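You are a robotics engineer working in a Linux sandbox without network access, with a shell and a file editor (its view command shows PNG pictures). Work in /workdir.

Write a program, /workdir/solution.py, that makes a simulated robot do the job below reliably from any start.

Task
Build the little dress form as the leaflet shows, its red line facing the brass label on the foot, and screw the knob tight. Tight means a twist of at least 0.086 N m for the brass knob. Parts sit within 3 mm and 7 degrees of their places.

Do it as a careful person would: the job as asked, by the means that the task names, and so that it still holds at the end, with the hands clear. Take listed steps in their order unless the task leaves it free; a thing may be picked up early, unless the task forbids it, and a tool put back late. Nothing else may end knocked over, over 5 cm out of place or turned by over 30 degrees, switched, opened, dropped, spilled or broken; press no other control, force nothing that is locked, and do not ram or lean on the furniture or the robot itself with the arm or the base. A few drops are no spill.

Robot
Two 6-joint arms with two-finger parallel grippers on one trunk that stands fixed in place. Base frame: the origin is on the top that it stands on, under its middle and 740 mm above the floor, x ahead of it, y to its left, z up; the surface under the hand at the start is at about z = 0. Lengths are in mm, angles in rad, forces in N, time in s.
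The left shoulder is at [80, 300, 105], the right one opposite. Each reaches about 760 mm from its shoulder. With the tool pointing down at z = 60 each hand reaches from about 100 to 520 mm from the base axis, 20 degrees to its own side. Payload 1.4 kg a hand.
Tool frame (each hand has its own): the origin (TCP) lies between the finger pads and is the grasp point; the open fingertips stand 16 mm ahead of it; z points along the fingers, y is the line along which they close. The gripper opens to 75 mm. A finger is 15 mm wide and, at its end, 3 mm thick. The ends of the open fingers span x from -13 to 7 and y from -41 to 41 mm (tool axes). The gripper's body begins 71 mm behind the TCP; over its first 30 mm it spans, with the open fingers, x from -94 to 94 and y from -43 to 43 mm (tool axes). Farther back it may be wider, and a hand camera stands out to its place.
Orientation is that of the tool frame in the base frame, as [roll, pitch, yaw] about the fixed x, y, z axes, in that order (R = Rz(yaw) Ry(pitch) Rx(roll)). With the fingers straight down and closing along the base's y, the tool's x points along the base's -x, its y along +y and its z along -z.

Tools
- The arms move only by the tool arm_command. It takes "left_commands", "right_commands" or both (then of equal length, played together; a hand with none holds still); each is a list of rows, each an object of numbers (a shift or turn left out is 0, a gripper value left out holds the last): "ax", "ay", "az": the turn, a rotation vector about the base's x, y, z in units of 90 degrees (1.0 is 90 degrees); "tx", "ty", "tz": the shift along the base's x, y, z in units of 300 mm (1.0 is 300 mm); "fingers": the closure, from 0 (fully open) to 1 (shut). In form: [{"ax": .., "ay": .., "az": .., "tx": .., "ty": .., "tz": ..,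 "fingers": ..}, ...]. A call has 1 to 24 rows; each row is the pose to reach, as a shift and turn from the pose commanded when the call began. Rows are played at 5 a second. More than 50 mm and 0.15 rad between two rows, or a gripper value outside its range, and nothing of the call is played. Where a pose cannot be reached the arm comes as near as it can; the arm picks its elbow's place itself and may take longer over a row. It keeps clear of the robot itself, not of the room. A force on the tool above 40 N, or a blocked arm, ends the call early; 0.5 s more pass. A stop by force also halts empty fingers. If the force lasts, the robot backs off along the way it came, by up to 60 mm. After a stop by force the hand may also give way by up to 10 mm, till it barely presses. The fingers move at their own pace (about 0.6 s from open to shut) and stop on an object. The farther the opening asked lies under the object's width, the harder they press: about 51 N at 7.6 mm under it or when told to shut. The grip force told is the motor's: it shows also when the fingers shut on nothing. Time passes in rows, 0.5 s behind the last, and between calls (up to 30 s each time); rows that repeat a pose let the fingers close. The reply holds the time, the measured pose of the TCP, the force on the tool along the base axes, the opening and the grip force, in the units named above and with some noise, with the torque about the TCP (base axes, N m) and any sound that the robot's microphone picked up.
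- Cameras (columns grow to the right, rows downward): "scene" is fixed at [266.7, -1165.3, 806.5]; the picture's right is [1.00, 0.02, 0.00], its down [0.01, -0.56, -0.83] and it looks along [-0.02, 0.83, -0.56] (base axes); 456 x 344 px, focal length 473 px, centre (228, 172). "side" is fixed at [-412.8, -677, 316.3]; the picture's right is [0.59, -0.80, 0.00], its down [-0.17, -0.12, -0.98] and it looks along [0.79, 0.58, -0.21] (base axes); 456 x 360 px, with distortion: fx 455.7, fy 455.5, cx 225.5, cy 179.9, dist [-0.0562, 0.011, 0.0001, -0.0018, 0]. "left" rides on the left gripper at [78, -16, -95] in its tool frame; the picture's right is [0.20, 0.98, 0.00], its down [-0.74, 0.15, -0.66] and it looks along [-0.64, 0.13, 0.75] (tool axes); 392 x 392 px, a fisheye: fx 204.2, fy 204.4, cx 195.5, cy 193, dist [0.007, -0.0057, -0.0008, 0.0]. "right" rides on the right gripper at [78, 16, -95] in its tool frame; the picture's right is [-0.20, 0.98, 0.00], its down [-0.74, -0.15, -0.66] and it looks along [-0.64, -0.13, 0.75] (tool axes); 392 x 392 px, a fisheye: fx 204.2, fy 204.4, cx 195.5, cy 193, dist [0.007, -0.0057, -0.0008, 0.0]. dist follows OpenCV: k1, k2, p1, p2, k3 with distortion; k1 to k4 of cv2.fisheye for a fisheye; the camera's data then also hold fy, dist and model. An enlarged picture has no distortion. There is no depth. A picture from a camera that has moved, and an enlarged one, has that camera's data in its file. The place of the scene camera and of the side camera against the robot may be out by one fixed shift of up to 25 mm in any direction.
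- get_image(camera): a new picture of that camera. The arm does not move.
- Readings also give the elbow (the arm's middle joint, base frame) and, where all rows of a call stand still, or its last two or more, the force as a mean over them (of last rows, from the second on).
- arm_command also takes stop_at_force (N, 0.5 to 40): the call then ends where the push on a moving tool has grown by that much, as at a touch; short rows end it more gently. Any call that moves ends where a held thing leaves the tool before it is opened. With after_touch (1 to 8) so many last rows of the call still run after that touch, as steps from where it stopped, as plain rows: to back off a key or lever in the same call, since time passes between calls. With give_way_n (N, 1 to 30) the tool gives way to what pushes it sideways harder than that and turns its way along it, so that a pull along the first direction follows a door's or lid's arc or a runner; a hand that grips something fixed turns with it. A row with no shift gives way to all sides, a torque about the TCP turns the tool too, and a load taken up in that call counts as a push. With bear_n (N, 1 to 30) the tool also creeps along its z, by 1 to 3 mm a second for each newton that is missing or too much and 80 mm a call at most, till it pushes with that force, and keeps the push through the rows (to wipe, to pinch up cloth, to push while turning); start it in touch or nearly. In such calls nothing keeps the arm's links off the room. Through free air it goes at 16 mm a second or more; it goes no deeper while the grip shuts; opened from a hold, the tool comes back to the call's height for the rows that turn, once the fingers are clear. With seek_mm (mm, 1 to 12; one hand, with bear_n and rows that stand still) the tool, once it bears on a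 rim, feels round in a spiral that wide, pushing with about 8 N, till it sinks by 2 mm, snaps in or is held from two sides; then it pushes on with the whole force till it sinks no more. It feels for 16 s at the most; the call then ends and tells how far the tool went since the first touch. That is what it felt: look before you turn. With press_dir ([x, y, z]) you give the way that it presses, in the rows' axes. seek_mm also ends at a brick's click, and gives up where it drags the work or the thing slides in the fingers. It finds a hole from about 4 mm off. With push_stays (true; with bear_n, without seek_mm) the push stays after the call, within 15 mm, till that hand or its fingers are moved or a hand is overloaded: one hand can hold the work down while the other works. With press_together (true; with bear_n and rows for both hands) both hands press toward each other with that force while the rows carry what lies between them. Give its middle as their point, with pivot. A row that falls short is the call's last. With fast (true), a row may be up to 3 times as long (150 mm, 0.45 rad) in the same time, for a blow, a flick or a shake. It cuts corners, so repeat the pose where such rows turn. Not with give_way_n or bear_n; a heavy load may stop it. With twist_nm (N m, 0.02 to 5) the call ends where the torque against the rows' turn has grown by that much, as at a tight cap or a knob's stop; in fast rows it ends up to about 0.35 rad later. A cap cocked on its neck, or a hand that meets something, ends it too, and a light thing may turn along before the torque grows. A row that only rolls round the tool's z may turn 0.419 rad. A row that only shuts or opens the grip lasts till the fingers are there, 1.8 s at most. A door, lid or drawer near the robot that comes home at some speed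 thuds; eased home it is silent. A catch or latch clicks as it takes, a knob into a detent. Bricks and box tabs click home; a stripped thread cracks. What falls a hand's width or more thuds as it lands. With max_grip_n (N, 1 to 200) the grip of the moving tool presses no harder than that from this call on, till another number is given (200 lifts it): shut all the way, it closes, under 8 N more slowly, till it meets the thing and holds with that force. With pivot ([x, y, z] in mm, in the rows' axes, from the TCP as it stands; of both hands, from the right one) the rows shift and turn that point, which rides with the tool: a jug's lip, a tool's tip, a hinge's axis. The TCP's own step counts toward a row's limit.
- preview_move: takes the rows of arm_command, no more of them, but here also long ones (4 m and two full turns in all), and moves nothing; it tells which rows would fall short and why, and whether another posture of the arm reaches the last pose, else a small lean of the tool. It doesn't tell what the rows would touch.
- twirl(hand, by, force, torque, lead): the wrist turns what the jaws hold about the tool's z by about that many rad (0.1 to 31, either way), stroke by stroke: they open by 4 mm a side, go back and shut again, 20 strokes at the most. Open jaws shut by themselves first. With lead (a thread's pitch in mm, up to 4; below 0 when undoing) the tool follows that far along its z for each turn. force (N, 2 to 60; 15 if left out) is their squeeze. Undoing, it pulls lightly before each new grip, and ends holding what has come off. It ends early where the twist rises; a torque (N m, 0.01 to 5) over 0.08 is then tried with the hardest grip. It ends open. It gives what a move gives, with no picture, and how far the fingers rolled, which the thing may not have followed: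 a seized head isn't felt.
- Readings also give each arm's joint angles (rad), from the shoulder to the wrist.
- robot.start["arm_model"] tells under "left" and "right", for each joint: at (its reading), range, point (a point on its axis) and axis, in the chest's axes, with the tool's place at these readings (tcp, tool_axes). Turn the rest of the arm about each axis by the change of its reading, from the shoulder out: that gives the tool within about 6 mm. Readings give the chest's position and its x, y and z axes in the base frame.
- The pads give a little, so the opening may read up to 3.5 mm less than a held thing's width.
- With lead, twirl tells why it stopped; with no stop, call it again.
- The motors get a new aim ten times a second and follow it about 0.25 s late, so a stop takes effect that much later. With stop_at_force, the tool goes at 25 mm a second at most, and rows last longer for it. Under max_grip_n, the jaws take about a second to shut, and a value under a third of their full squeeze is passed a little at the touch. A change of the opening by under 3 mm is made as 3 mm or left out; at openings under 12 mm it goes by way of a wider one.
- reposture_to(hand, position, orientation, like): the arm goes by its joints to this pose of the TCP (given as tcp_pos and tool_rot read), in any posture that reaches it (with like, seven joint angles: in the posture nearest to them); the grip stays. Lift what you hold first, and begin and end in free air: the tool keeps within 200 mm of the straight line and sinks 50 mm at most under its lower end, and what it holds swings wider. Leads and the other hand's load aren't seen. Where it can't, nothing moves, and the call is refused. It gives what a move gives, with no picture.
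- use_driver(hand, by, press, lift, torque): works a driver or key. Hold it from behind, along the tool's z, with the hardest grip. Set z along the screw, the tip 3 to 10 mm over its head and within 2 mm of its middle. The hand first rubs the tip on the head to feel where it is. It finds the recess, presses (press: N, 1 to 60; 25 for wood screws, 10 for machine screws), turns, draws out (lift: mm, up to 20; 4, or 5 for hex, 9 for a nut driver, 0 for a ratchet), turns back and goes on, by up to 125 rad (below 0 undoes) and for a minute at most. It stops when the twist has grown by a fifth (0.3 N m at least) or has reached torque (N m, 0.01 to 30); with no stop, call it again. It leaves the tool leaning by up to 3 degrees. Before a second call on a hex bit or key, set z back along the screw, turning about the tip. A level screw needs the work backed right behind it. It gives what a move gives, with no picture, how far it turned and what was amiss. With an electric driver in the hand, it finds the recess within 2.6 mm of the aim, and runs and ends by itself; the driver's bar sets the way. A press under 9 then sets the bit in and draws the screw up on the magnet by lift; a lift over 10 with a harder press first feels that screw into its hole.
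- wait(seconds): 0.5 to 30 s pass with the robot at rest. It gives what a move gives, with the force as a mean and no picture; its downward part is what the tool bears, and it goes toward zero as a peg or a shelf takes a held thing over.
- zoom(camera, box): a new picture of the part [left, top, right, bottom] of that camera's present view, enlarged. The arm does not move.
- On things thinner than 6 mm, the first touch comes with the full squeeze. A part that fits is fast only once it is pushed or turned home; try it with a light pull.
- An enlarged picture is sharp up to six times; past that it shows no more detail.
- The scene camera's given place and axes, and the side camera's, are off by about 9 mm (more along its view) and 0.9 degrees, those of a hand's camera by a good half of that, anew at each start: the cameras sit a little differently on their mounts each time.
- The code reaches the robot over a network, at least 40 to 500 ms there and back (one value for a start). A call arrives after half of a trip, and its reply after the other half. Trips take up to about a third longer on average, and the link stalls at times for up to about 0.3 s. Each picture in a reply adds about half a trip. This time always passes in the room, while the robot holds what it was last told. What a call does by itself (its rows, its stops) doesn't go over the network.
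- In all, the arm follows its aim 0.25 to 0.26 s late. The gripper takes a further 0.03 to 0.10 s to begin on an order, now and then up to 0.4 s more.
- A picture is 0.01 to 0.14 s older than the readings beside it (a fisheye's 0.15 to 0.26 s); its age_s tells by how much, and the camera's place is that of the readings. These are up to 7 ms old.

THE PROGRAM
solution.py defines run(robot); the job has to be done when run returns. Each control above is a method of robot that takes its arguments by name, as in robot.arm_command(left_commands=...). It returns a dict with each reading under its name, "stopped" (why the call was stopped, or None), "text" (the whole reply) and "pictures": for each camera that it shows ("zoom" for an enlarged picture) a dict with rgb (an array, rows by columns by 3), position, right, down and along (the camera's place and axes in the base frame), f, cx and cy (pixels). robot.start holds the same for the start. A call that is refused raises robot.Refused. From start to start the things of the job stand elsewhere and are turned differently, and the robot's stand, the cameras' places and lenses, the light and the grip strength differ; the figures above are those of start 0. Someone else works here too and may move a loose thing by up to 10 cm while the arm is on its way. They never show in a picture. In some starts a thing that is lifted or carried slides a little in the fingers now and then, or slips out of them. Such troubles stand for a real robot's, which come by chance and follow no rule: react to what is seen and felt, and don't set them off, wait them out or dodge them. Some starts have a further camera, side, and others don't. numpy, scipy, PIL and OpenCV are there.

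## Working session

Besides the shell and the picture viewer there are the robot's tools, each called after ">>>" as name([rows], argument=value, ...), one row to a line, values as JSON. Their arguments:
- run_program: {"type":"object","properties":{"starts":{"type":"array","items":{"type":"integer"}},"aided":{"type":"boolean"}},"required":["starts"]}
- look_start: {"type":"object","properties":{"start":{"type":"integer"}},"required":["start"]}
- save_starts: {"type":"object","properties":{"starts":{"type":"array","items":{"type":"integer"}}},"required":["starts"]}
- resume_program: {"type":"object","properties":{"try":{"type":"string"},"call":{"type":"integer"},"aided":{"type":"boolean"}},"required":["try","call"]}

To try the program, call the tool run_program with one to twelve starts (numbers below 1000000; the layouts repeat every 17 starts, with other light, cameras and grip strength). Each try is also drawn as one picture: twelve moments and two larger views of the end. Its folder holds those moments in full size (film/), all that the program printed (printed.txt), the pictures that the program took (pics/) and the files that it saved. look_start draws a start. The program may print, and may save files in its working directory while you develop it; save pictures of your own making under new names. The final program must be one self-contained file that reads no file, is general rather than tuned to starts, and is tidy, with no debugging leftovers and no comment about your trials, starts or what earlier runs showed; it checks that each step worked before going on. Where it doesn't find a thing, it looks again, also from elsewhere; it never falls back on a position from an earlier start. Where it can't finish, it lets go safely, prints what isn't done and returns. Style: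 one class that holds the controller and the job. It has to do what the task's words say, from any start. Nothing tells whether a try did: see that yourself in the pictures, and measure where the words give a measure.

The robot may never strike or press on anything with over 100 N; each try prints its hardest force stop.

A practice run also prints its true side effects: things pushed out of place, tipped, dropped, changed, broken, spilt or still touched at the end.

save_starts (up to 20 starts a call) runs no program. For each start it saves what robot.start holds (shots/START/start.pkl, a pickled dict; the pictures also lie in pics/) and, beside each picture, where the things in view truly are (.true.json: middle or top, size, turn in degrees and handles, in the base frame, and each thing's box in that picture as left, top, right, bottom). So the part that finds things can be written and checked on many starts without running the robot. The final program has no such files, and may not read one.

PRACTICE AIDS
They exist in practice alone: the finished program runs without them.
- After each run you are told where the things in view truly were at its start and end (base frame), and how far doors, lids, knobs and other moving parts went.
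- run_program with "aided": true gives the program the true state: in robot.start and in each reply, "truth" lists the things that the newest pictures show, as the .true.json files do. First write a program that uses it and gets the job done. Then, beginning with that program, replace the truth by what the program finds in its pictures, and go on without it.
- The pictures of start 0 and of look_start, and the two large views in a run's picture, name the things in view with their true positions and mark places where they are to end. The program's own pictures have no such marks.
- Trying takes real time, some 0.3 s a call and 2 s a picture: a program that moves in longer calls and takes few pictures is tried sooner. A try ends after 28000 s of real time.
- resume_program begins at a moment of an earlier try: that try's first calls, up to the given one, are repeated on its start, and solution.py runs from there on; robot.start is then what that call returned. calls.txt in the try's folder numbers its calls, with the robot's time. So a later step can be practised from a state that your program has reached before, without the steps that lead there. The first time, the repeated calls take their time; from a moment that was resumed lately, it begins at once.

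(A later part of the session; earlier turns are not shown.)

View /workdir/runs/063_start73/film.png

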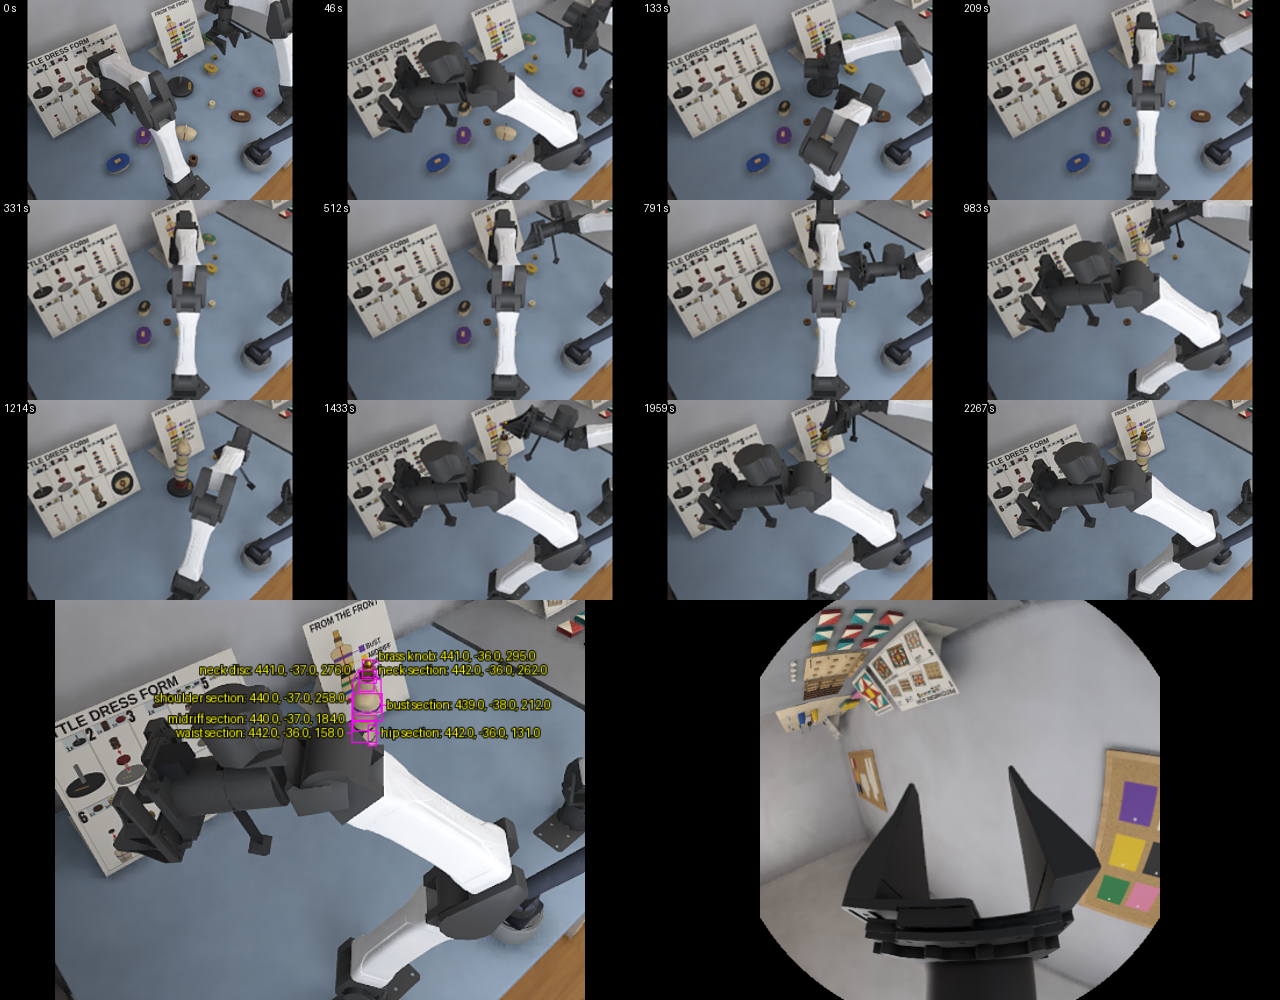

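```bash
cd /workdir && cat src/a_head.py src/b_math.py src/c_shape.py
```

```text
"""Builds the little dress form on its iron foot and screws the brass knob tight.

The hand cameras match shape models of the parts to their pictures.  One Kalman filter holds the
poses of all parts together with the errors of both arms, so every look also calibrates the arm.
Lengths are in mm, angles in rad, and poses are 4 x 4 matrices.  A part's own frame has its origin
in the middle of its underside, z up, x along its length, and its front toward -y.
"""
from types import SimpleNamespace as Record

import cv2
import numpy as np
from scipy.ndimage import median_filter
from scipy.spatial import ConvexHull
from scipy.spatial.transform import Rotation

DEG = np.pi / 180
DOWN = np.array([0, 0, -1])

# ---------------------------------------------------------------- the robot

SIDES = {'left': 1, 'right': -1}
JOINT_ZERO = np.array([0, 0, 90, 90, 90, 0]) * DEG
JOINT_LOW = np.array([-2.583, -1.536, 0.035, -1.536, 0.035, -2.059])
JOINT_HIGH = np.array([3.019, 2.059, 3.054, 1.536, 3.107, 2.059])
JOINT_POINTS = np.array([[60, 300, 64], [80, 300, 105], [80, 300, 369], [325, 300, 429], [325, 300, 355],
                         [325, 300, 319.7]])
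JOINT_AXES = np.array([[0, 0, -1], [0, 1, 0], [0, 1, 0], [0, 1, 0], [1, 0, 0], [0, 0, 1]])
TOOL_POINT = np.array([281, 300, 188.7])
JOINT_LAG = np.array([7.5, 18, 11, 10, 9.5, 9.5]) * 1e-3  # how far friction keeps a joint behind its aim
JOINT_PLAY = np.array([3, 0.5, 0, 0, 1, 1]) * 1e-3  # how far a link stays behind its motor
CAMERA_MOUNT = {'left': (78, -16, -94.8, -0.5997, -0.4879, 1.3036),
                'right': (78, 16, -94.8, -0.5154, -0.6325, 1.6898)}
# Balls (x, y, z, radius) that fill the left arm's links in their zero posture, the hand and a finger.
LINK_BALLS = [[(60, 300, 35, 46), (70, 300, 100, 46)],
              [(80, 300, z, 36) for z in (155, 205, 255, 310)] + [(80, 300, 369, 46)],
              [(105, 300, 405, 48)] + [(x, 300, 429, 35) for x in (150, 195, 240, 285)],
              [(325, 300, 429, 40), (350, 300, 390, 40), (365, 300, 355, 44)], [(325, 300, 345, 36)]]
HAND_BALLS = ([(85, -18, -106, 21), (5, -4, -114, 12), (30, -9, -112, 12), (55, -13, -110, 12), (-44, 0, -108, 34),
               (-44, 0, -140, 34), (-80, 0, -98, 24)] + [(x, y, -74, 18) for x in (-80, -45, -10) for y in (-30, 0, 30)])
FINGER_BALLS = [(2, 2, 13.5, 3.5), (-4, 2, 13.5, 3.5), (0, 4, 3, 5.5), (-12, 4, 2, 5.5), (-1, 7, -12, 8),
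                (-22, 7, -10, 8), (-3, 10, -30, 11), (-22, 10, -28, 11), (-42, 10, -30, 11), (-7, 14, -52, 15),
                (-35, 14, -52, 15), (-62, 14, -52, 15), (-85, 14, -56, 15)]
BODY_BALLS = np.array([(70, y, 100, 56) for y in (-300, 300)] + [(64, y, 21, 48) for y in (-375, -300, -225, 225, 300, 375)]
                      + [(26 - 0.39 * z, 0, z, 38) for z in range(0, 600, 40)] + [(-20, 0, 20, 60)])
PARKED = np.array([-0.75, -0.45, 1.35, 0.95, 1.57, 0])
FISHEYE_RIM = 222
OPEN_GAP = 75.0

# What is estimated of each arm: where it lies in the filter's state, its expected value and its spread.
OFFSETS, STAND, SAG, MOUNT, WOBBLE = slice(0, 6), slice(6, 12), slice(12, 15), slice(15, 21), slice(21, 27)
ARM_MEAN = np.r_[0, 0.008, [0] * 8, -0.019, 0, 1.7e-5, 2.3e-5, 4.5e-5, [0] * 12]
ARM_SPREAD = np.r_[0.008, 0.008, 0.01, 0.055, 0.04, 0.04, 25, 12, 12, 0.003, 0.005, 0.001, [1.5e-5] * 3,
                   3, 3.5, 6, [0.006] * 3, [0.55] * 3, [0.002] * 3]

# ---------------------------------------------------------------- the parts

# Colours as (brightness, red - blue, green - others) in log units against the table's colour:
# the mean, then the lower triangle of the root of the covariance.
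PAINTS = {
    'table': (0.15, 0.01, 0.00, 0.204, 0.002, 0.052, 0.000, 0.000, 0.025),
    'cream': (-0.02, 0.45, 0.05, 0.310, 0.010, 0.071, 0.003, 0.005, 0.027),
    'wood': (-0.14, 0.70, 0.05, 0.333, -0.004, 0.085, 0.007, 0.015, 0.034),
    'brown': (-0.64, 0.55, -0.04, 0.350, 0.034, 0.163, 0.005, 0.005, 0.028),
    'yellow': (0.01, 1.12, 0.31, 0.269, -0.142, 0.254, -0.068, 0.105, 0.036),
    'green': (-0.32, 0.10, 0.38, 0.269, 0.043, 0.079, -0.085, -0.067, 0.072),
    'blue': (-0.34, -0.46, -0.11, 0.255, 0.114, 0.164, 0.001, 0.004, 0.027),
    'purple': (-0.27, -0.02, -0.38, 0.265, 0.046, 0.076, 0.065, 0.061, 0.072),
    'red': (-0.75, 1.07, -0.38, 0.313, -0.051, 0.202, 0.036, -0.097, 0.066),
    'black': (-0.69, 0.22, -0.01, 0.441, 0.025, 0.074, 0.005, 0.004, 0.028),
    'brass': (-0.55, 1.09, 0.26, 0.301, -0.060, 0.304, -0.029, 0.083, 0.051),
    'steel': (-0.32, 0.17, 0.00, 0.532, 0.000, 0.111, 0.001, 0.001, 0.027),
    'label': (-0.06, 1.18, 0.28, 0.202, -0.032, 0.119, -0.009, 0.037, 0.031),
    'hole': (-1.43, 0.84, -0.09, 0.548, -0.085, 0.187, 0.026, 0.007, 0.174),
    'felt': (-0.43, 0.59, -0.25, 0.418, -0.029, 0.194, 0.039, -0.104, 0.043),
    'iron': (-0.66, 0.14, -0.01, 0.273, 0.033, 0.101, 0.000, 0.000, 0.026),
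}
PAINT = {name: number for number, name in enumerate(PAINTS)}
PAINT_MEAN = np.array([p[:3] for p in PAINTS.values()], np.float32)
PAINT_WHITEN = np.linalg.inv([[[p[3], 0, 0], [p[4], p[5], 0], p[6:]] for p in PAINTS.values()]).astype(np.float32)
OPPONENT = np.array([[1 / 3, 1 / 3, 1 / 3], [1, 0, -1], [-0.5, 1, -0.5]], np.float32)

# Outlines at several heights: (z, half length, half depth, y of the middle), or (z, radius).
SECTIONS = {
    'seat': ('blue', [(0, 40.1, 27.1, 1), (10, 41.95, 28.65, 1.5), (20.1, 42.75, 29.2, 1.9), (26, 42.85, 29.3, 1.95)]),
    'hip': ('green', [(0, 42.7, 29.15, 2), (11, 41.5, 28.6, 1.75), (22.1, 38.85, 27.2, 1.25), (28, 37.3, 26.3, 1)]),
    'waist': ('black', [(0, 37.15, 26.1, 1), (10, 33.7, 24.25, 0.55), (20.1, 30.5, 22.2, 0.2), (26, 29.7, 21.7, 0)]),
    'midriff': ('yellow', [(0, 29.4, 21.45, 0), (10, 30.2, 22.25, -0.4), (20.1, 32.1, 24.05, -0.7), (26, 33, 25.1, -1)]),
    'bust': ('purple', [(0, 33.15, 25.05, -1), (12, 35.6, 28.25, -2.45), (24.1, 38, 29.1, -2.8), (30, 38.75, 27.85, -2)]),
}
SHOULDER = [(0, 38.6, 27.6, -2), (9, 41.4, 25.35, -0.25), (17, 43.2, 22.35, 0.9), (23, 39, 19.7, 0.8),
            (28, 28.7, 17.2, 0.5), (31, 17.1, 15.8, 0)]
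ORDER = ['foot', 'ring', 'sleeve', 'plate', 'seat', 'hip', 'waist', 'midriff', 'bust', 'shoulder', 'neck', 'disc',
         'knob']
HEIGHT = dict(zip(ORDER, [20, 18, 36, 13, 26, 28, 26, 26, 30, 31, 18, 10, 28]))

SHAPE_SPREAD = np.array([0.04, 0.04, 0.04, 0.002, 0.002, 0.002])  # what the models' own errors add to a fit
SIZE_SPREAD = 0.15  # by how much a part may look too large or too small, which misjudges its distance
FINGER = [(-62, 46, 13, -40), (-20, 23, 8, -17), (0, 13, 4, -7), (16, 6, 1.5, -1)]  # z, half width and thickness, x
ROUND = ('ring', 'sleeve', 'neck', 'disc', 'knob')
KEYED = ORDER[3:10]
PEG = {name: 'foot' if i < 3 else below if i < 9 else 'shoulder' for i, (below, name) in enumerate(zip(ORDER, ORDER[1:]))}
PEG_TIP = {'foot': 83, 'shoulder': 70.5, **{name: HEIGHT[name] + 9.05 for name in ORDER[3:9]}}
# How a part is gripped by its sides: the height and the y of the pads' middle, and the width there.
GRIP = {'ring': (12.5, 0, 54), 'sleeve': (25, 0, 32), 'plate': (11.5, 0, 54), 'seat': (15, 1.9, 58.6),
        'hip': (13, 1.9, 58), 'waist': (12.5, 0.9, 51.5), 'midriff': (16, -1, 50), 'bust': (16, -2.7, 58.2),
        'shoulder': (12, -1.5, 54), 'neck': (12, 0, 29), 'disc': (11, 0, 31), 'knob': (10.5, 0, 21.6)}
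# By how many degrees a part may have tipped over in a fall; the ring, sleeve and disc are alike at both ends.
TIPS = {'foot': [], 'ring': [90], 'sleeve': [90], 'shoulder': [110], 'neck': [95, 180], 'disc': [90], 'knob': [90],
        **{name: [90, 157, 180] for name in ORDER[3:9]}}
# What marks a part from above: its paint, at which height, the radius within it and the radius beyond it.
MARKS = {'foot': ('iron', 18, 48, 70), 'ring': ('felt', 14, 22, 35), 'sleeve': ('brown', 22, 13, 30),
         'plate': ('brown', 12, 26, 47), 'seat': ('blue', 26, 27, 55), 'hip': ('green', 28, 25, 55),
         'waist': ('black', 26, 21, 50), 'midriff': ('yellow', 26, 24, 46), 'bust': ('purple', 30, 27, 54),
         'shoulder': ('cream', 18, 23, 52), 'neck': ('cream', 11, 12, 23), 'disc': ('brown', 7, 13, 22),
         'knob': ('brass', 11, 8, 21)}
CELL = 3
CELLS = np.stack(np.meshgrid(np.arange(-30, 780, CELL), np.arange(-750, 750, CELL), indexing='ij'), -1)
# The left hand's poses for looking over the table: x, y, and the yaw and tilt in degrees.
SURVEY = [(380, 340, 15, 30), (260, 290, 45, 30), (260, 390, 75, 30), (300, 340, 75, 40), (300, 140, 30, 20),
          (140, 40, -45, 30), (340, 40, -90, 40), (260, 290, -60, 30)]
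HOVER = 40  # how far above a part the hand stops to look at it
ARRIVAL = np.array([26, 21, 16, 12])  # how far above its peg's tip a carried part stops, if the arm reaches that high
ENTERED = 4.2  # how far a part sinks below its peg's tip only if it is on it; the arm yields by less
FELT_GAP = 48.4  # the felt ring would be squashed by a firm grip
KNOB_GAP = 40  # how far the jaws open between two strokes round the knob
TWIST = 0.11  # N m beyond the joints' friction that end the screwing: over tight, and too little to turn the foot
KNOB_GRIP = 13  # how high the jaws hold the mounted knob, well clear of the disc
ELBOW_ROOM = 98  # how near the foot's middle a part may lie without the stack getting in the hand's way
OFF_PLACE, OFF_LINE = 3, 7 * DEG  # how far a part may end shifted and turned
IN_JAWS = np.array([1.2, 1.2, 1.2, 0.03, 0.03, 0.03])  # how far a part may shift as the jaws close on it
ON_POST = np.array([0.25, 0.25, 0.2, 0.003, 0.003, 0.06])  # the play of the plate
ON_TENON = np.array([0.25, 0.25, 0.1, 0.0003, 0.0003, 0.03])  # the play of a section
ON_STACK = np.array([2, 2, 0.3, 0.012, 0.012, 0.05])  # how far a push may shift a part within the stack's play

# ---------------------------------------------------------------- poses and kinematics

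def unit(v):
    return v / (np.linalg.norm(v, axis=-1, keepdims=True) + 1e-12)


def skew(v):
    return np.cross(np.eye(3), v[..., None, :])


def pose(step):
    """The pose for (..., 6) values: a shift and a rotation vector."""
    step = np.asarray(step, float)
    angle = np.linalg.norm(step[..., 3:], axis=-1)[..., None, None]
    k = skew(unit(step[..., 3:]))
    result = np.zeros(step.shape[:-1] + (4, 4))
    result[..., :3, :3] = np.eye(3) + np.sin(angle) * k + (1 - np.cos(angle)) * k @ k
    result[..., :3, 3] = step[..., :3]
    result[..., 3, 3] = 1
    return result


def step_of(frame):
    """The reverse of pose()."""
    turn = Rotation.from_matrix(frame[..., :3, :3].reshape(-1, 3, 3)).as_rotvec()
    return np.concatenate([frame[..., :3, 3], turn.reshape(frame.shape[:-2] + (3,))], -1)


def at(x=0.0, y=0.0, z=0.0, roll=0.0, pitch=0.0, yaw=0.0):
    """A pose from a shift and a rotation vector, whose parts may be arrays."""
    return pose(np.stack(np.broadcast_arrays(x, y, z, roll, pitch, yaw), -1))


inverse = np.linalg.inv


def carry(frame, points):
    return points @ np.swapaxes(frame[..., :3, :3], -1, -2) + frame[..., None, :3, 3]


def adjoint(frame):
    rot = frame[:3, :3]
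    return np.block([[rot, skew(frame[:3, 3]) @ rot], [np.zeros((3, 3)), rot]])


def yaw_of(frame):
    return np.arctan2(frame[..., 1, 0], frame[..., 0, 0])


def tilt_of(frame):
    return np.arccos(np.clip(frame[..., 2, 2], -1, 1))


def wrapped(angle):
    return (angle + np.pi) % (2 * np.pi) - np.pi


def pointing(yaw, tilt):
    """The tool with its jaws level, pointing down and tilted toward the direction yaw."""
    return at(yaw=yaw) @ at(pitch=np.pi - tilt)


def withdrawn(tool, way, curl):
    """A tool's pose moved straight up if `curl` is None, or else back along its fingers, pitching by that per mm."""
    return at(z=way) @ tool if curl is None else tool @ at(z=-way, pitch=curl * way)


def link_frames(hand, angles):
    """How each of the six links is moved from its zero posture, and lastly the tool's pose."""
    side = SIDES[hand]
    points, axes = JOINT_POINTS * [1, side, 1], JOINT_AXES * [side, 1, side]
    turns = (angles - JOINT_ZERO)[..., None] * axes
    frames = pose(np.concatenate([points + 0 * turns, turns], -1)) @ at(*-points.T)
    for i in range(1, 6):
        frames[..., i, :, :] = frames[..., i - 1, :, :] @ frames[..., i, :, :]
    return np.concatenate([frames, frames[..., 5:, :, :] @ at(*TOOL_POINT * [1, side, 1], pitch=np.pi)], -3)


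def tool_at(hand, angles):
    return link_frames(hand, angles)[..., 6, :, :]


def angles_for(hand, tool):
    """Joint angles for tool poses; nan where the arm is too short."""
    side = SIDES[hand]
    rot = tool[..., :3, :3] * [-1, 1, -1]
    wrist = tool[..., :3, 3] + rot @ [44, 0, 166.3] - [60, 300 * side, 105]
    bearing = np.arctan2(wrist[..., 1], wrist[..., 0])
    rot = at(yaw=-bearing)[..., :3, :3] @ rot
    pitch = np.arctan2(rot[..., 0, 2], rot[..., 2, 2])
    out = np.hypot(wrist[..., 0], wrist[..., 1]) - 20 + 74 * np.sin(pitch)
    up = wrist[..., 2] + 74 * np.cos(pitch)
    upper, fore = 264, np.hypot(245, 60)
    cosine = (out ** 2 + up ** 2 - upper ** 2 - fore ** 2) / (2 * upper * fore)
    bend = np.arccos(np.where(abs(cosine) < 1, cosine, np.nan))
    shoulder = np.arctan2(out, up) - np.arctan2(fore * np.sin(bend), upper + fore * np.cos(bend))
    elbow = bend + np.arctan2(60, 245)
    return np.stack([-side * bearing, shoulder, elbow, wrapped(pitch + np.pi - shoulder - elbow),
                     np.pi / 2 - side * np.arcsin(np.clip(rot[..., 1, 2], -1, 1)),
                     side * np.arctan2(rot[..., 1, 0], rot[..., 1, 1])], -1)


def bent_by(errors, angles):
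    """What offsets and gravity add to the joint angles."""
    pitch = np.cumsum(angles[..., 1:4], -1)
    reach = np.stack([264 * np.sin(pitch[..., 0]), 252 * np.sin(pitch[..., 1] - 0.24), 130 * np.sin(pitch[..., 2])], -1)
    sag = errors[..., SAG] * np.cumsum(reach[..., ::-1], -1)[..., ::-1]
    return errors[..., OFFSETS] + sag @ np.eye(6)[1:4]


def stand_of(hand, errors):
    foot = at(*JOINT_POINTS[0] * [1, SIDES[hand], 1])
    return foot @ pose(errors[..., STAND]) @ inverse(foot)


def true_tool(hand, angles, errors):
    return stand_of(hand, errors) @ tool_at(hand, angles + bent_by(errors, angles)) @ pose(errors[..., WOBBLE])


def true_mount(hand, errors):
    return pose(CAMERA_MOUNT[hand]) @ pose(errors[..., MOUNT])


def hand_balls(hand, gap):
    """The balls that fill a hand, in its tool's frame."""
    finger = np.array(FINGER_BALLS) + [0, gap / 2, 0, 0]
    return np.vstack([np.array(HAND_BALLS) * [1, SIDES[hand], 1, 1], finger, finger * [1, -1, 1, 1]])


def arm_balls(hand, angles, gap, load=()):
    """The balls that fill an arm and its load: their middles and radii, from the base outward."""
    groups = [np.array(balls) * [1, SIDES[hand], 1, 1] for balls in LINK_BALLS]
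    groups.append(np.vstack([hand_balls(hand, gap), *load]))
    frames = link_frames(hand, angles)
    return (np.concatenate([carry(frames[..., i, :, :], balls[:, :3]) for i, balls in zip((0, 1, 2, 3, 4, 6), groups)], -2),
            np.concatenate(groups)[:, 3])


def ball_gaps(first, first_radii, second, second_radii):
    """The least distance between two sets of balls."""
    square = ((first ** 2).sum(-1)[..., None] + (second ** 2).sum(-1)[..., None, :]
              - 2 * first @ np.swapaxes(second, -1, -2))
    return (np.sqrt(square.clip(0)) - first_radii[:, None] - second_radii).min((-2, -1))



def runs_of(flags):
    """The first index of each run of true flags, and the one after its last."""
    return np.flatnonzero(np.diff(np.r_[0, flags, 0])).reshape(-1, 2)


def on_table(frame, shift, turn):
    """The spread, in its own axes, of a part that may be shifted and turned on the table."""
    up = np.abs(frame[2, :3])
    return np.r_[0.05 + shift * np.sqrt(1 - up.clip(max=1) ** 2), 0.001 + turn * up]

# ---------------------------------------------------------------- shape models

def oval(power=2.0, count=40):
    """Unit outline of a superellipse; its last and first points lie either side of the front."""
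    t = (np.arange(count) + 0.5) * 2 * np.pi / count - np.pi / 2
    c = np.c_[np.cos(t), np.sin(t)]
    return c / ((np.abs(c) ** power).sum(1) ** (1 / power))[:, None]


def oblong(bevel_x=1e-3, bevel_y=1e-3):
    """Unit outline of a rectangle with cut corners."""
    x, y = 1 - bevel_x, 1 - bevel_y
    return np.array([[x, -1], [1, -y], [1, y], [x, 1], [-x, 1], [-1, y], [-1, -y], [-x, -1]])


def loft(rings, paints, outline, creases=(), stripe=None):
    """A nearly convex solid through the rings, with one paint for each band from bottom to top."""
    rings = np.array([list(r) + [r[1], 0, 0][len(r) - 2:] for r in rings], float)
    ends = rings[[0, -1]] * [1, 1e-3, 1e-3, 1, 1]
    z, a, b, y, x = np.vstack([ends[0], rings, ends[1]]).T[:, :, None]
    grid = np.stack([x + a * outline[:, 0], y + b * outline[:, 1], z + 0 * outline[:, 0]], -1)
    rows, count = grid.shape[:2]
    paints = [paints] * (rows - 1) if isinstance(paints, str) else paints
    paint = np.repeat([[PAINT[p]] for p in paints], count, axis=1)
    if stripe:
        grid[1:stripe + 1, [0, -1], 0] = 2, -2
        paint[1:stripe, -1] = PAINT['red']
    after = np.roll(grid, -1, 1)
    normals = np.cross(after[:-1] - grid[1:], after[1:] - grid[:-1]).reshape(-1, 3)
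    index = np.arange(rows * count).reshape(rows, count)
    around = np.stack([index[1:-1], np.roll(index, -1, 1)[1:-1], index[:-2], index[1:-1]], -1).reshape(-1, 4)
    upward = np.stack([index[:-1], index[1:], np.roll(index, 1, 1)[:-1], index[:-1]], -1).reshape(-1, 4)
    edges = np.vstack([around, upward])
    points, paint = grid.reshape(-1, 3), paint.ravel()
    marked = paint[edges[:, 2]] != paint[edges[:, 3]]
    marked[:len(around)] |= np.isin(around[:, 0] // count - 1, creases)
    planes = ConvexHull(points).equations
    middle = (points.min(0) + points.max(0)) / 2
    return Record(points=points, normals=unit(normals), areas=np.linalg.norm(normals, axis=1) / 2, paints=paint,
                  centres=((grid[:-1] + grid[1:] + after[:-1] + after[1:]) / 4).reshape(-1, 3),
                  ends=edges[:, :2], faces=edges[:, 2:], marked=marked, middle=middle,
                  half=points.max(0) - middle,
                  planes=planes[np.unique(np.round(planes * [12, 12, 12, 1]), axis=0, return_index=True)[1]],
                  radius=np.linalg.norm(points - middle, axis=1).max())


def part_shapes():
    """The solids that make up each part."""
    def tenon(z):
        return loft([(z, 10.95, 5.95), (z + 8.5, 10.95, 5.95), (z + 9.05, 10.35, 5.35)], 'wood', oblong(0.06, 0.1))

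    def bored(hole, rings, paint, crease=True):
        return loft([(0, hole)] + rings + [(rings[-1][0], hole)], ['hole'] + [paint] * (len(rings) + 1) + ['hole'],
                    oval(2, 32), [len(rings)] if crease else [])

    shapes = {name: [loft(rings, [paint, 'cream', 'cream', paint, paint], oval(2.39), stripe=4), tenon(rings[-1][0])]
              for name, (paint, rings) in SECTIONS.items()}
    shapes['foot'] = [loft([(0.3, 59.7), (15.5, 59.7), (16.4, 58.7), (19.5, 54.3)], 'iron', oval(2, 64)),
                      loft([(19.5, 4.82), (82.4, 4.82), (83, 4.2)], 'steel', oblong(0.1, 0.1)),
                      loft([(20.5, 22.4, 5.83, -41.65), (20.6, 22.4, 5.83, -41.65)], 'label', oblong())]
    shapes['ring'] = [bored(7.3, [(0, 24), (3.8, 26.85), (12.4, 27), (18, 23.1)], 'felt')]
    shapes['sleeve'] = [loft([(0, 15.95), (4.9, 15.95), (8, 13.55)], 'brown', oval(2, 32)),
                        loft([(8, 13.55), (14, 15.9), (19, 16), (24, 15.4), (28, 13.55)], 'brown', oval(2, 32)),
                        loft([(28, 13.55), (30.9, 15.95), (36, 16), (36, 7.35)], ['brown'] * 4 + ['hole'],
                             oval(2, 32), [2])]
    shapes['plate'] = [loft([(0, 39.95, 26.95), (13, 39.95, 26.95)], 'brown', oval(2.39), [1]), tenon(13)]
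    shapes['shoulder'] = [loft(SHOULDER, 'cream', oval(2.38), stripe=6),
                          loft([(31, 2.76), (69.9, 2.76), (70.5, 2.16)], 'steel', oval(2, 12))]
    shapes['stud'] = shapes['shoulder'][1:]
    shapes['neck'] = [bored(3.3, [(0, 14.85), (6, 13.8), (12, 13.2), (18, 13.1)], 'cream')]
    shapes['disc'] = [bored(3.25, [(0, 15.15), (8.5, 15.5), (9.9, 14.4)], 'brown', False)]
    shapes['knob'] = [loft([(0, 3.15), (0, 10.8), (15.5, 10.8), (16.8, 9.5)], ['hole'] + ['brass'] * 4, oval(2, 24)),
                      loft([(16.8, 2.9), (20.3, 7.1), (23, 7.2), (28, 2)], 'brass', oval(2, 16))]
    return shapes


def resting_poses(name, solids, tip):
    """A part's poses over the origin of the table when it is tipped by so many degrees, turned every way."""
    frame = at(roll=tip * DEG) @ at(z=-0.45 * HEIGHT[name])
    lowest = carry(frame, np.vstack([np.zeros(3)] + [solid.points for solid in solids]))[:, 2].min()
    yaws = np.arange(0, 1 if name in ROUND and tip % 180 == 0 else 360, 30) * DEG
    return at(z=-lowest, yaw=yaws) @ frame


def curl_for(name, frame):
    """How the hand comes to a part on the table and leaves it, in the terms of withdrawn()."""
    if np.hypot(*(np.abs(frame[:2, 3]) - JOINT_POINTS[0, :2])) < 115:
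        return -0.006  # so near an arm's base there is no room straight above
    return 0 if name in KEYED and abs(frame[2, 2]) < 0.7 else None  # a section on its side overhangs the way


def opening(width):
    """How far the jaws open to take something of that width."""
    return np.minimum(OPEN_GAP, width + 22)


def corner_distance(first, second):
    """The distance from a square corner, given those from its two faces; negative inside."""
    return np.hypot(first.clip(0), second.clip(0)) + np.maximum(first, second).clip(max=0)


def distance_to(solid, points):
    """Roughly how far points (in its own frame) are from a solid."""
    offset, radius = np.abs(points - solid.middle), solid.half[:2].min()
    aside = np.linalg.norm((offset[..., :2] - solid.half[:2] + radius).clip(0), axis=-1) - radius
    return corner_distance(aside, offset[..., 2] - solid.half[2])


def filling(solid):
    """Balls that fill a solid."""
    lines = [np.linspace(-h, h, int(h / 9) + 1 + (h > 2)) for h in (solid.half - 8).clip(0)]
    points = solid.middle + np.stack(np.meshgrid(*lines), -1).reshape(-1, 3)
    return np.c_[points, np.full(len(points), 9)]


def hides(solid, eye, points, grow=-0.35):
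    """Which of the points lie behind the solid, seen from the eye (all in its own frame)."""
    ray = points - eye
    t = np.clip(ray @ (solid.middle - eye) / (ray * ray).sum(1), 0, 1)
    near = np.linalg.norm(eye + t[:, None] * ray - solid.middle, axis=1) < solid.radius + max(grow, 0)
    hidden = np.zeros(len(points), bool)
    if near.any():
        slope = ray[near] @ solid.planes[:, :3].T
        cut = (grow - solid.planes[:, 3] - solid.planes[:, :3] @ eye) / np.where(slope == 0, 1e-9, slope)
        hidden[near] = np.where(slope < 0, cut, 0).max(1) < np.where(slope >= 0, cut, 1).min(1).clip(max=1)
    return hidden


def edge_samples(solid, eye, spacing):
    """Points on the outline and the marked lines as seen from the eye, about `spacing` rad apart."""
    facing = (solid.normals * unit(eye - solid.centres)).sum(1)[solid.faces]
    rim = (facing[:, 0] > 0) != (facing[:, 1] > 0)
    chosen = np.flatnonzero(rim | (solid.marked & (facing.min(1) > 0.12)))
    a, b = solid.points[solid.ends[chosen, 0]], solid.points[solid.ends[chosen, 1]]
    run = np.r_[0, np.cumsum(np.linalg.norm(unit(a - eye) - unit(b - eye), axis=1))]
    stops = np.arange(spacing / 2, run[-1], spacing)
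    k = np.searchsorted(run, stops) - 1
    share = ((stops - run[k]) / (run[k + 1] - run[k]))[:, None]
    edge = chosen[k]
    faces = np.where((facing[edge, 0] > 0)[:, None], solid.faces[edge], solid.faces[edge, ::-1])
    along = unit(b - a)[k]
    across = solid.centres[faces[:, 1]] - solid.centres[faces[:, 0]]
    across -= along * (across * along).sum(1, keepdims=True)
    return dict(point=a[k] + share * (b - a)[k], along=along,
                outward=unit(np.where(rim[edge, None], solid.normals[faces].sum(1), across)),
                inner=solid.paints[faces[:, 0]], outer=np.where(rim[edge], -1, solid.paints[faces[:, 1]]))


# ---------------------------------------------------------------- pictures

def log_colour(rgb):
    return np.log(cv2.GaussianBlur(rgb.astype(np.float32), (0, 0), 0.6) + 8) @ OPPONENT.T


def as_picture(data, table):
    """A hand camera's picture with its lens, its colours against the table's, and how blown out they are."""
    blown = ((data['rgb'].max(-1) - 232.0) / 18).clip(0, 1)
    return Record(rgb=data['rgb'], colour=np.dstack([log_colour(data['rgb']) - table, blown]).astype(np.float32),
                  focal=np.array([data['f'], data.get('fy', data['f'])]),
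                  centre=np.array([data['cx'], data['cy']]) - 0.5, size=np.array(data['rgb'].shape[1::-1]),
                  lens=[*data['dist'][::-1], 1] if data.get('model') == 'fisheye' else None)


def project(picture, points):
    """Pixels of points given in the camera's frame."""
    if picture.lens is None:
        return points[..., :2] / np.maximum(points[..., 2:], 1) * picture.focal + picture.centre
    r = np.linalg.norm(points[..., :2], axis=-1, keepdims=True) + 1e-9
    t = np.arctan2(r, points[..., 2:])
    return points[..., :2] * t * np.polyval(picture.lens, t * t) / r * picture.focal + picture.centre


def rays(picture, pixels):
    xy = (pixels - picture.centre) / picture.focal
    if picture.lens is None:
        return unit(np.c_[xy, np.ones(len(xy))])
    r = t = np.linalg.norm(xy, axis=1) + 1e-9
    for _ in range(4):
        t = r / np.polyval(picture.lens, t * t)
    return np.c_[xy * (np.sin(t) / r)[:, None], np.cos(t)]


def shows(picture, pixels, border=3):
    inside = ((pixels > border) & (pixels < picture.size - 1 - border)).all(-1)
    if picture.lens is not None:
        inside &= np.linalg.norm(pixels - picture.centre, axis=-1) < FISHEYE_RIM - border
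    return inside


def sample(image, pixels):
    flat = pixels.reshape(len(pixels), -1, 2).astype(np.float32)
    found = cv2.remap(image, flat, None, cv2.INTER_LINEAR, borderMode=cv2.BORDER_REPLICATE)
    return found.reshape(pixels.shape[:-1] + image.shape[2:])


def from_above(picture, camera, layers, height):
    """The layers of a picture, drawn on the table's cells as if all they show were at that height."""
    pixels = project(picture, carry(inverse(camera), np.dstack([CELLS, np.full(CELLS.shape[:2], height)])))
    return np.moveaxis(sample(layers, pixels) * shows(picture, pixels)[..., None], -1, 0).astype(np.float32)


def ring_mean(cells, inner, outer):
    steps = np.arange(-(outer // CELL), outer // CELL + 1) * CELL
    radius = np.hypot(*np.meshgrid(steps, steps))
    ring = (radius >= inner) & (radius <= outer)
    return cv2.filter2D(cells, -1, ring / ring.sum())


def misfit(colour, paint):
    """Squared distance of (n, m, 3) colours from one paint, or from n paints."""
    off = colour[..., :3] - PAINT_MEAN[paint][..., None, :]
    off[..., 0] = np.maximum(off[..., 0], 0.35 * off[..., 0] - 0.4)  # shadows may be deep
    off[..., 1:] *= 1 - colour[..., 3:] * (off[..., 1:2] < 0)  # glare bleaches a warm tint
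    return ((off @ np.swapaxes(PAINT_WHITEN[paint], -1, -2)) ** 2).sum(-1)


def likeness(colour, paint, limit=9):
    return 1 / (1 + (misfit(colour, paint) / limit) ** 3)


def find_edges(picture, edges, reach):
    """The likeliest edges along each normal: their offsets in pixels and their scores."""
    gap = 3 if picture.lens is None else 2
    steps = np.arange(-reach - gap - 1, reach + gap + 2)
    side = edges.normal[:, None, ::-1] * [1, -1]
    line = edges.pixel[:, None] + steps[:, None] * edges.normal[:, None]
    colour = sum(sample(picture.colour, line + s * side) for s in (-1.2, 0, 1.2)) / 3
    first = likeness(colour, edges.inner)
    second = np.where((edges.outer < 0)[:, None], 1 - 0.7 * first, likeness(colour, edges.outer))
    light = np.exp(colour[..., :1] * 0.5)
    tone = np.concatenate([light * 2, colour[..., 1:3] * light * [1.2, 1.6]], -1)
    slope = np.linalg.norm(tone[:, 2:] - tone[:, :-2], axis=-1)[:, gap - 1:1 - gap]
    left, mid, right = slope[:, :-2], slope[:, 1:-1], slope[:, 2:]
    score = (mid > left) * (mid >= right) * mid ** 2 / (mid ** 2 + 0.08 ** 2) * (mid > 0.03)
    score *= first[:, 1:-2 * gap - 1] * second[:, 2 * gap + 1:-1] * shows(picture, line[:, gap + 1:-gap - 1], gap + 1)
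    offset = steps[gap + 1:-gap - 1] + 0.5 * (left - right) / np.minimum(left - 2 * mid + right, -1e-6)
    best = np.argsort(-score, axis=1)[:, :4]
    return np.take_along_axis(offset, best, 1), np.take_along_axis(score, best, 1)
```

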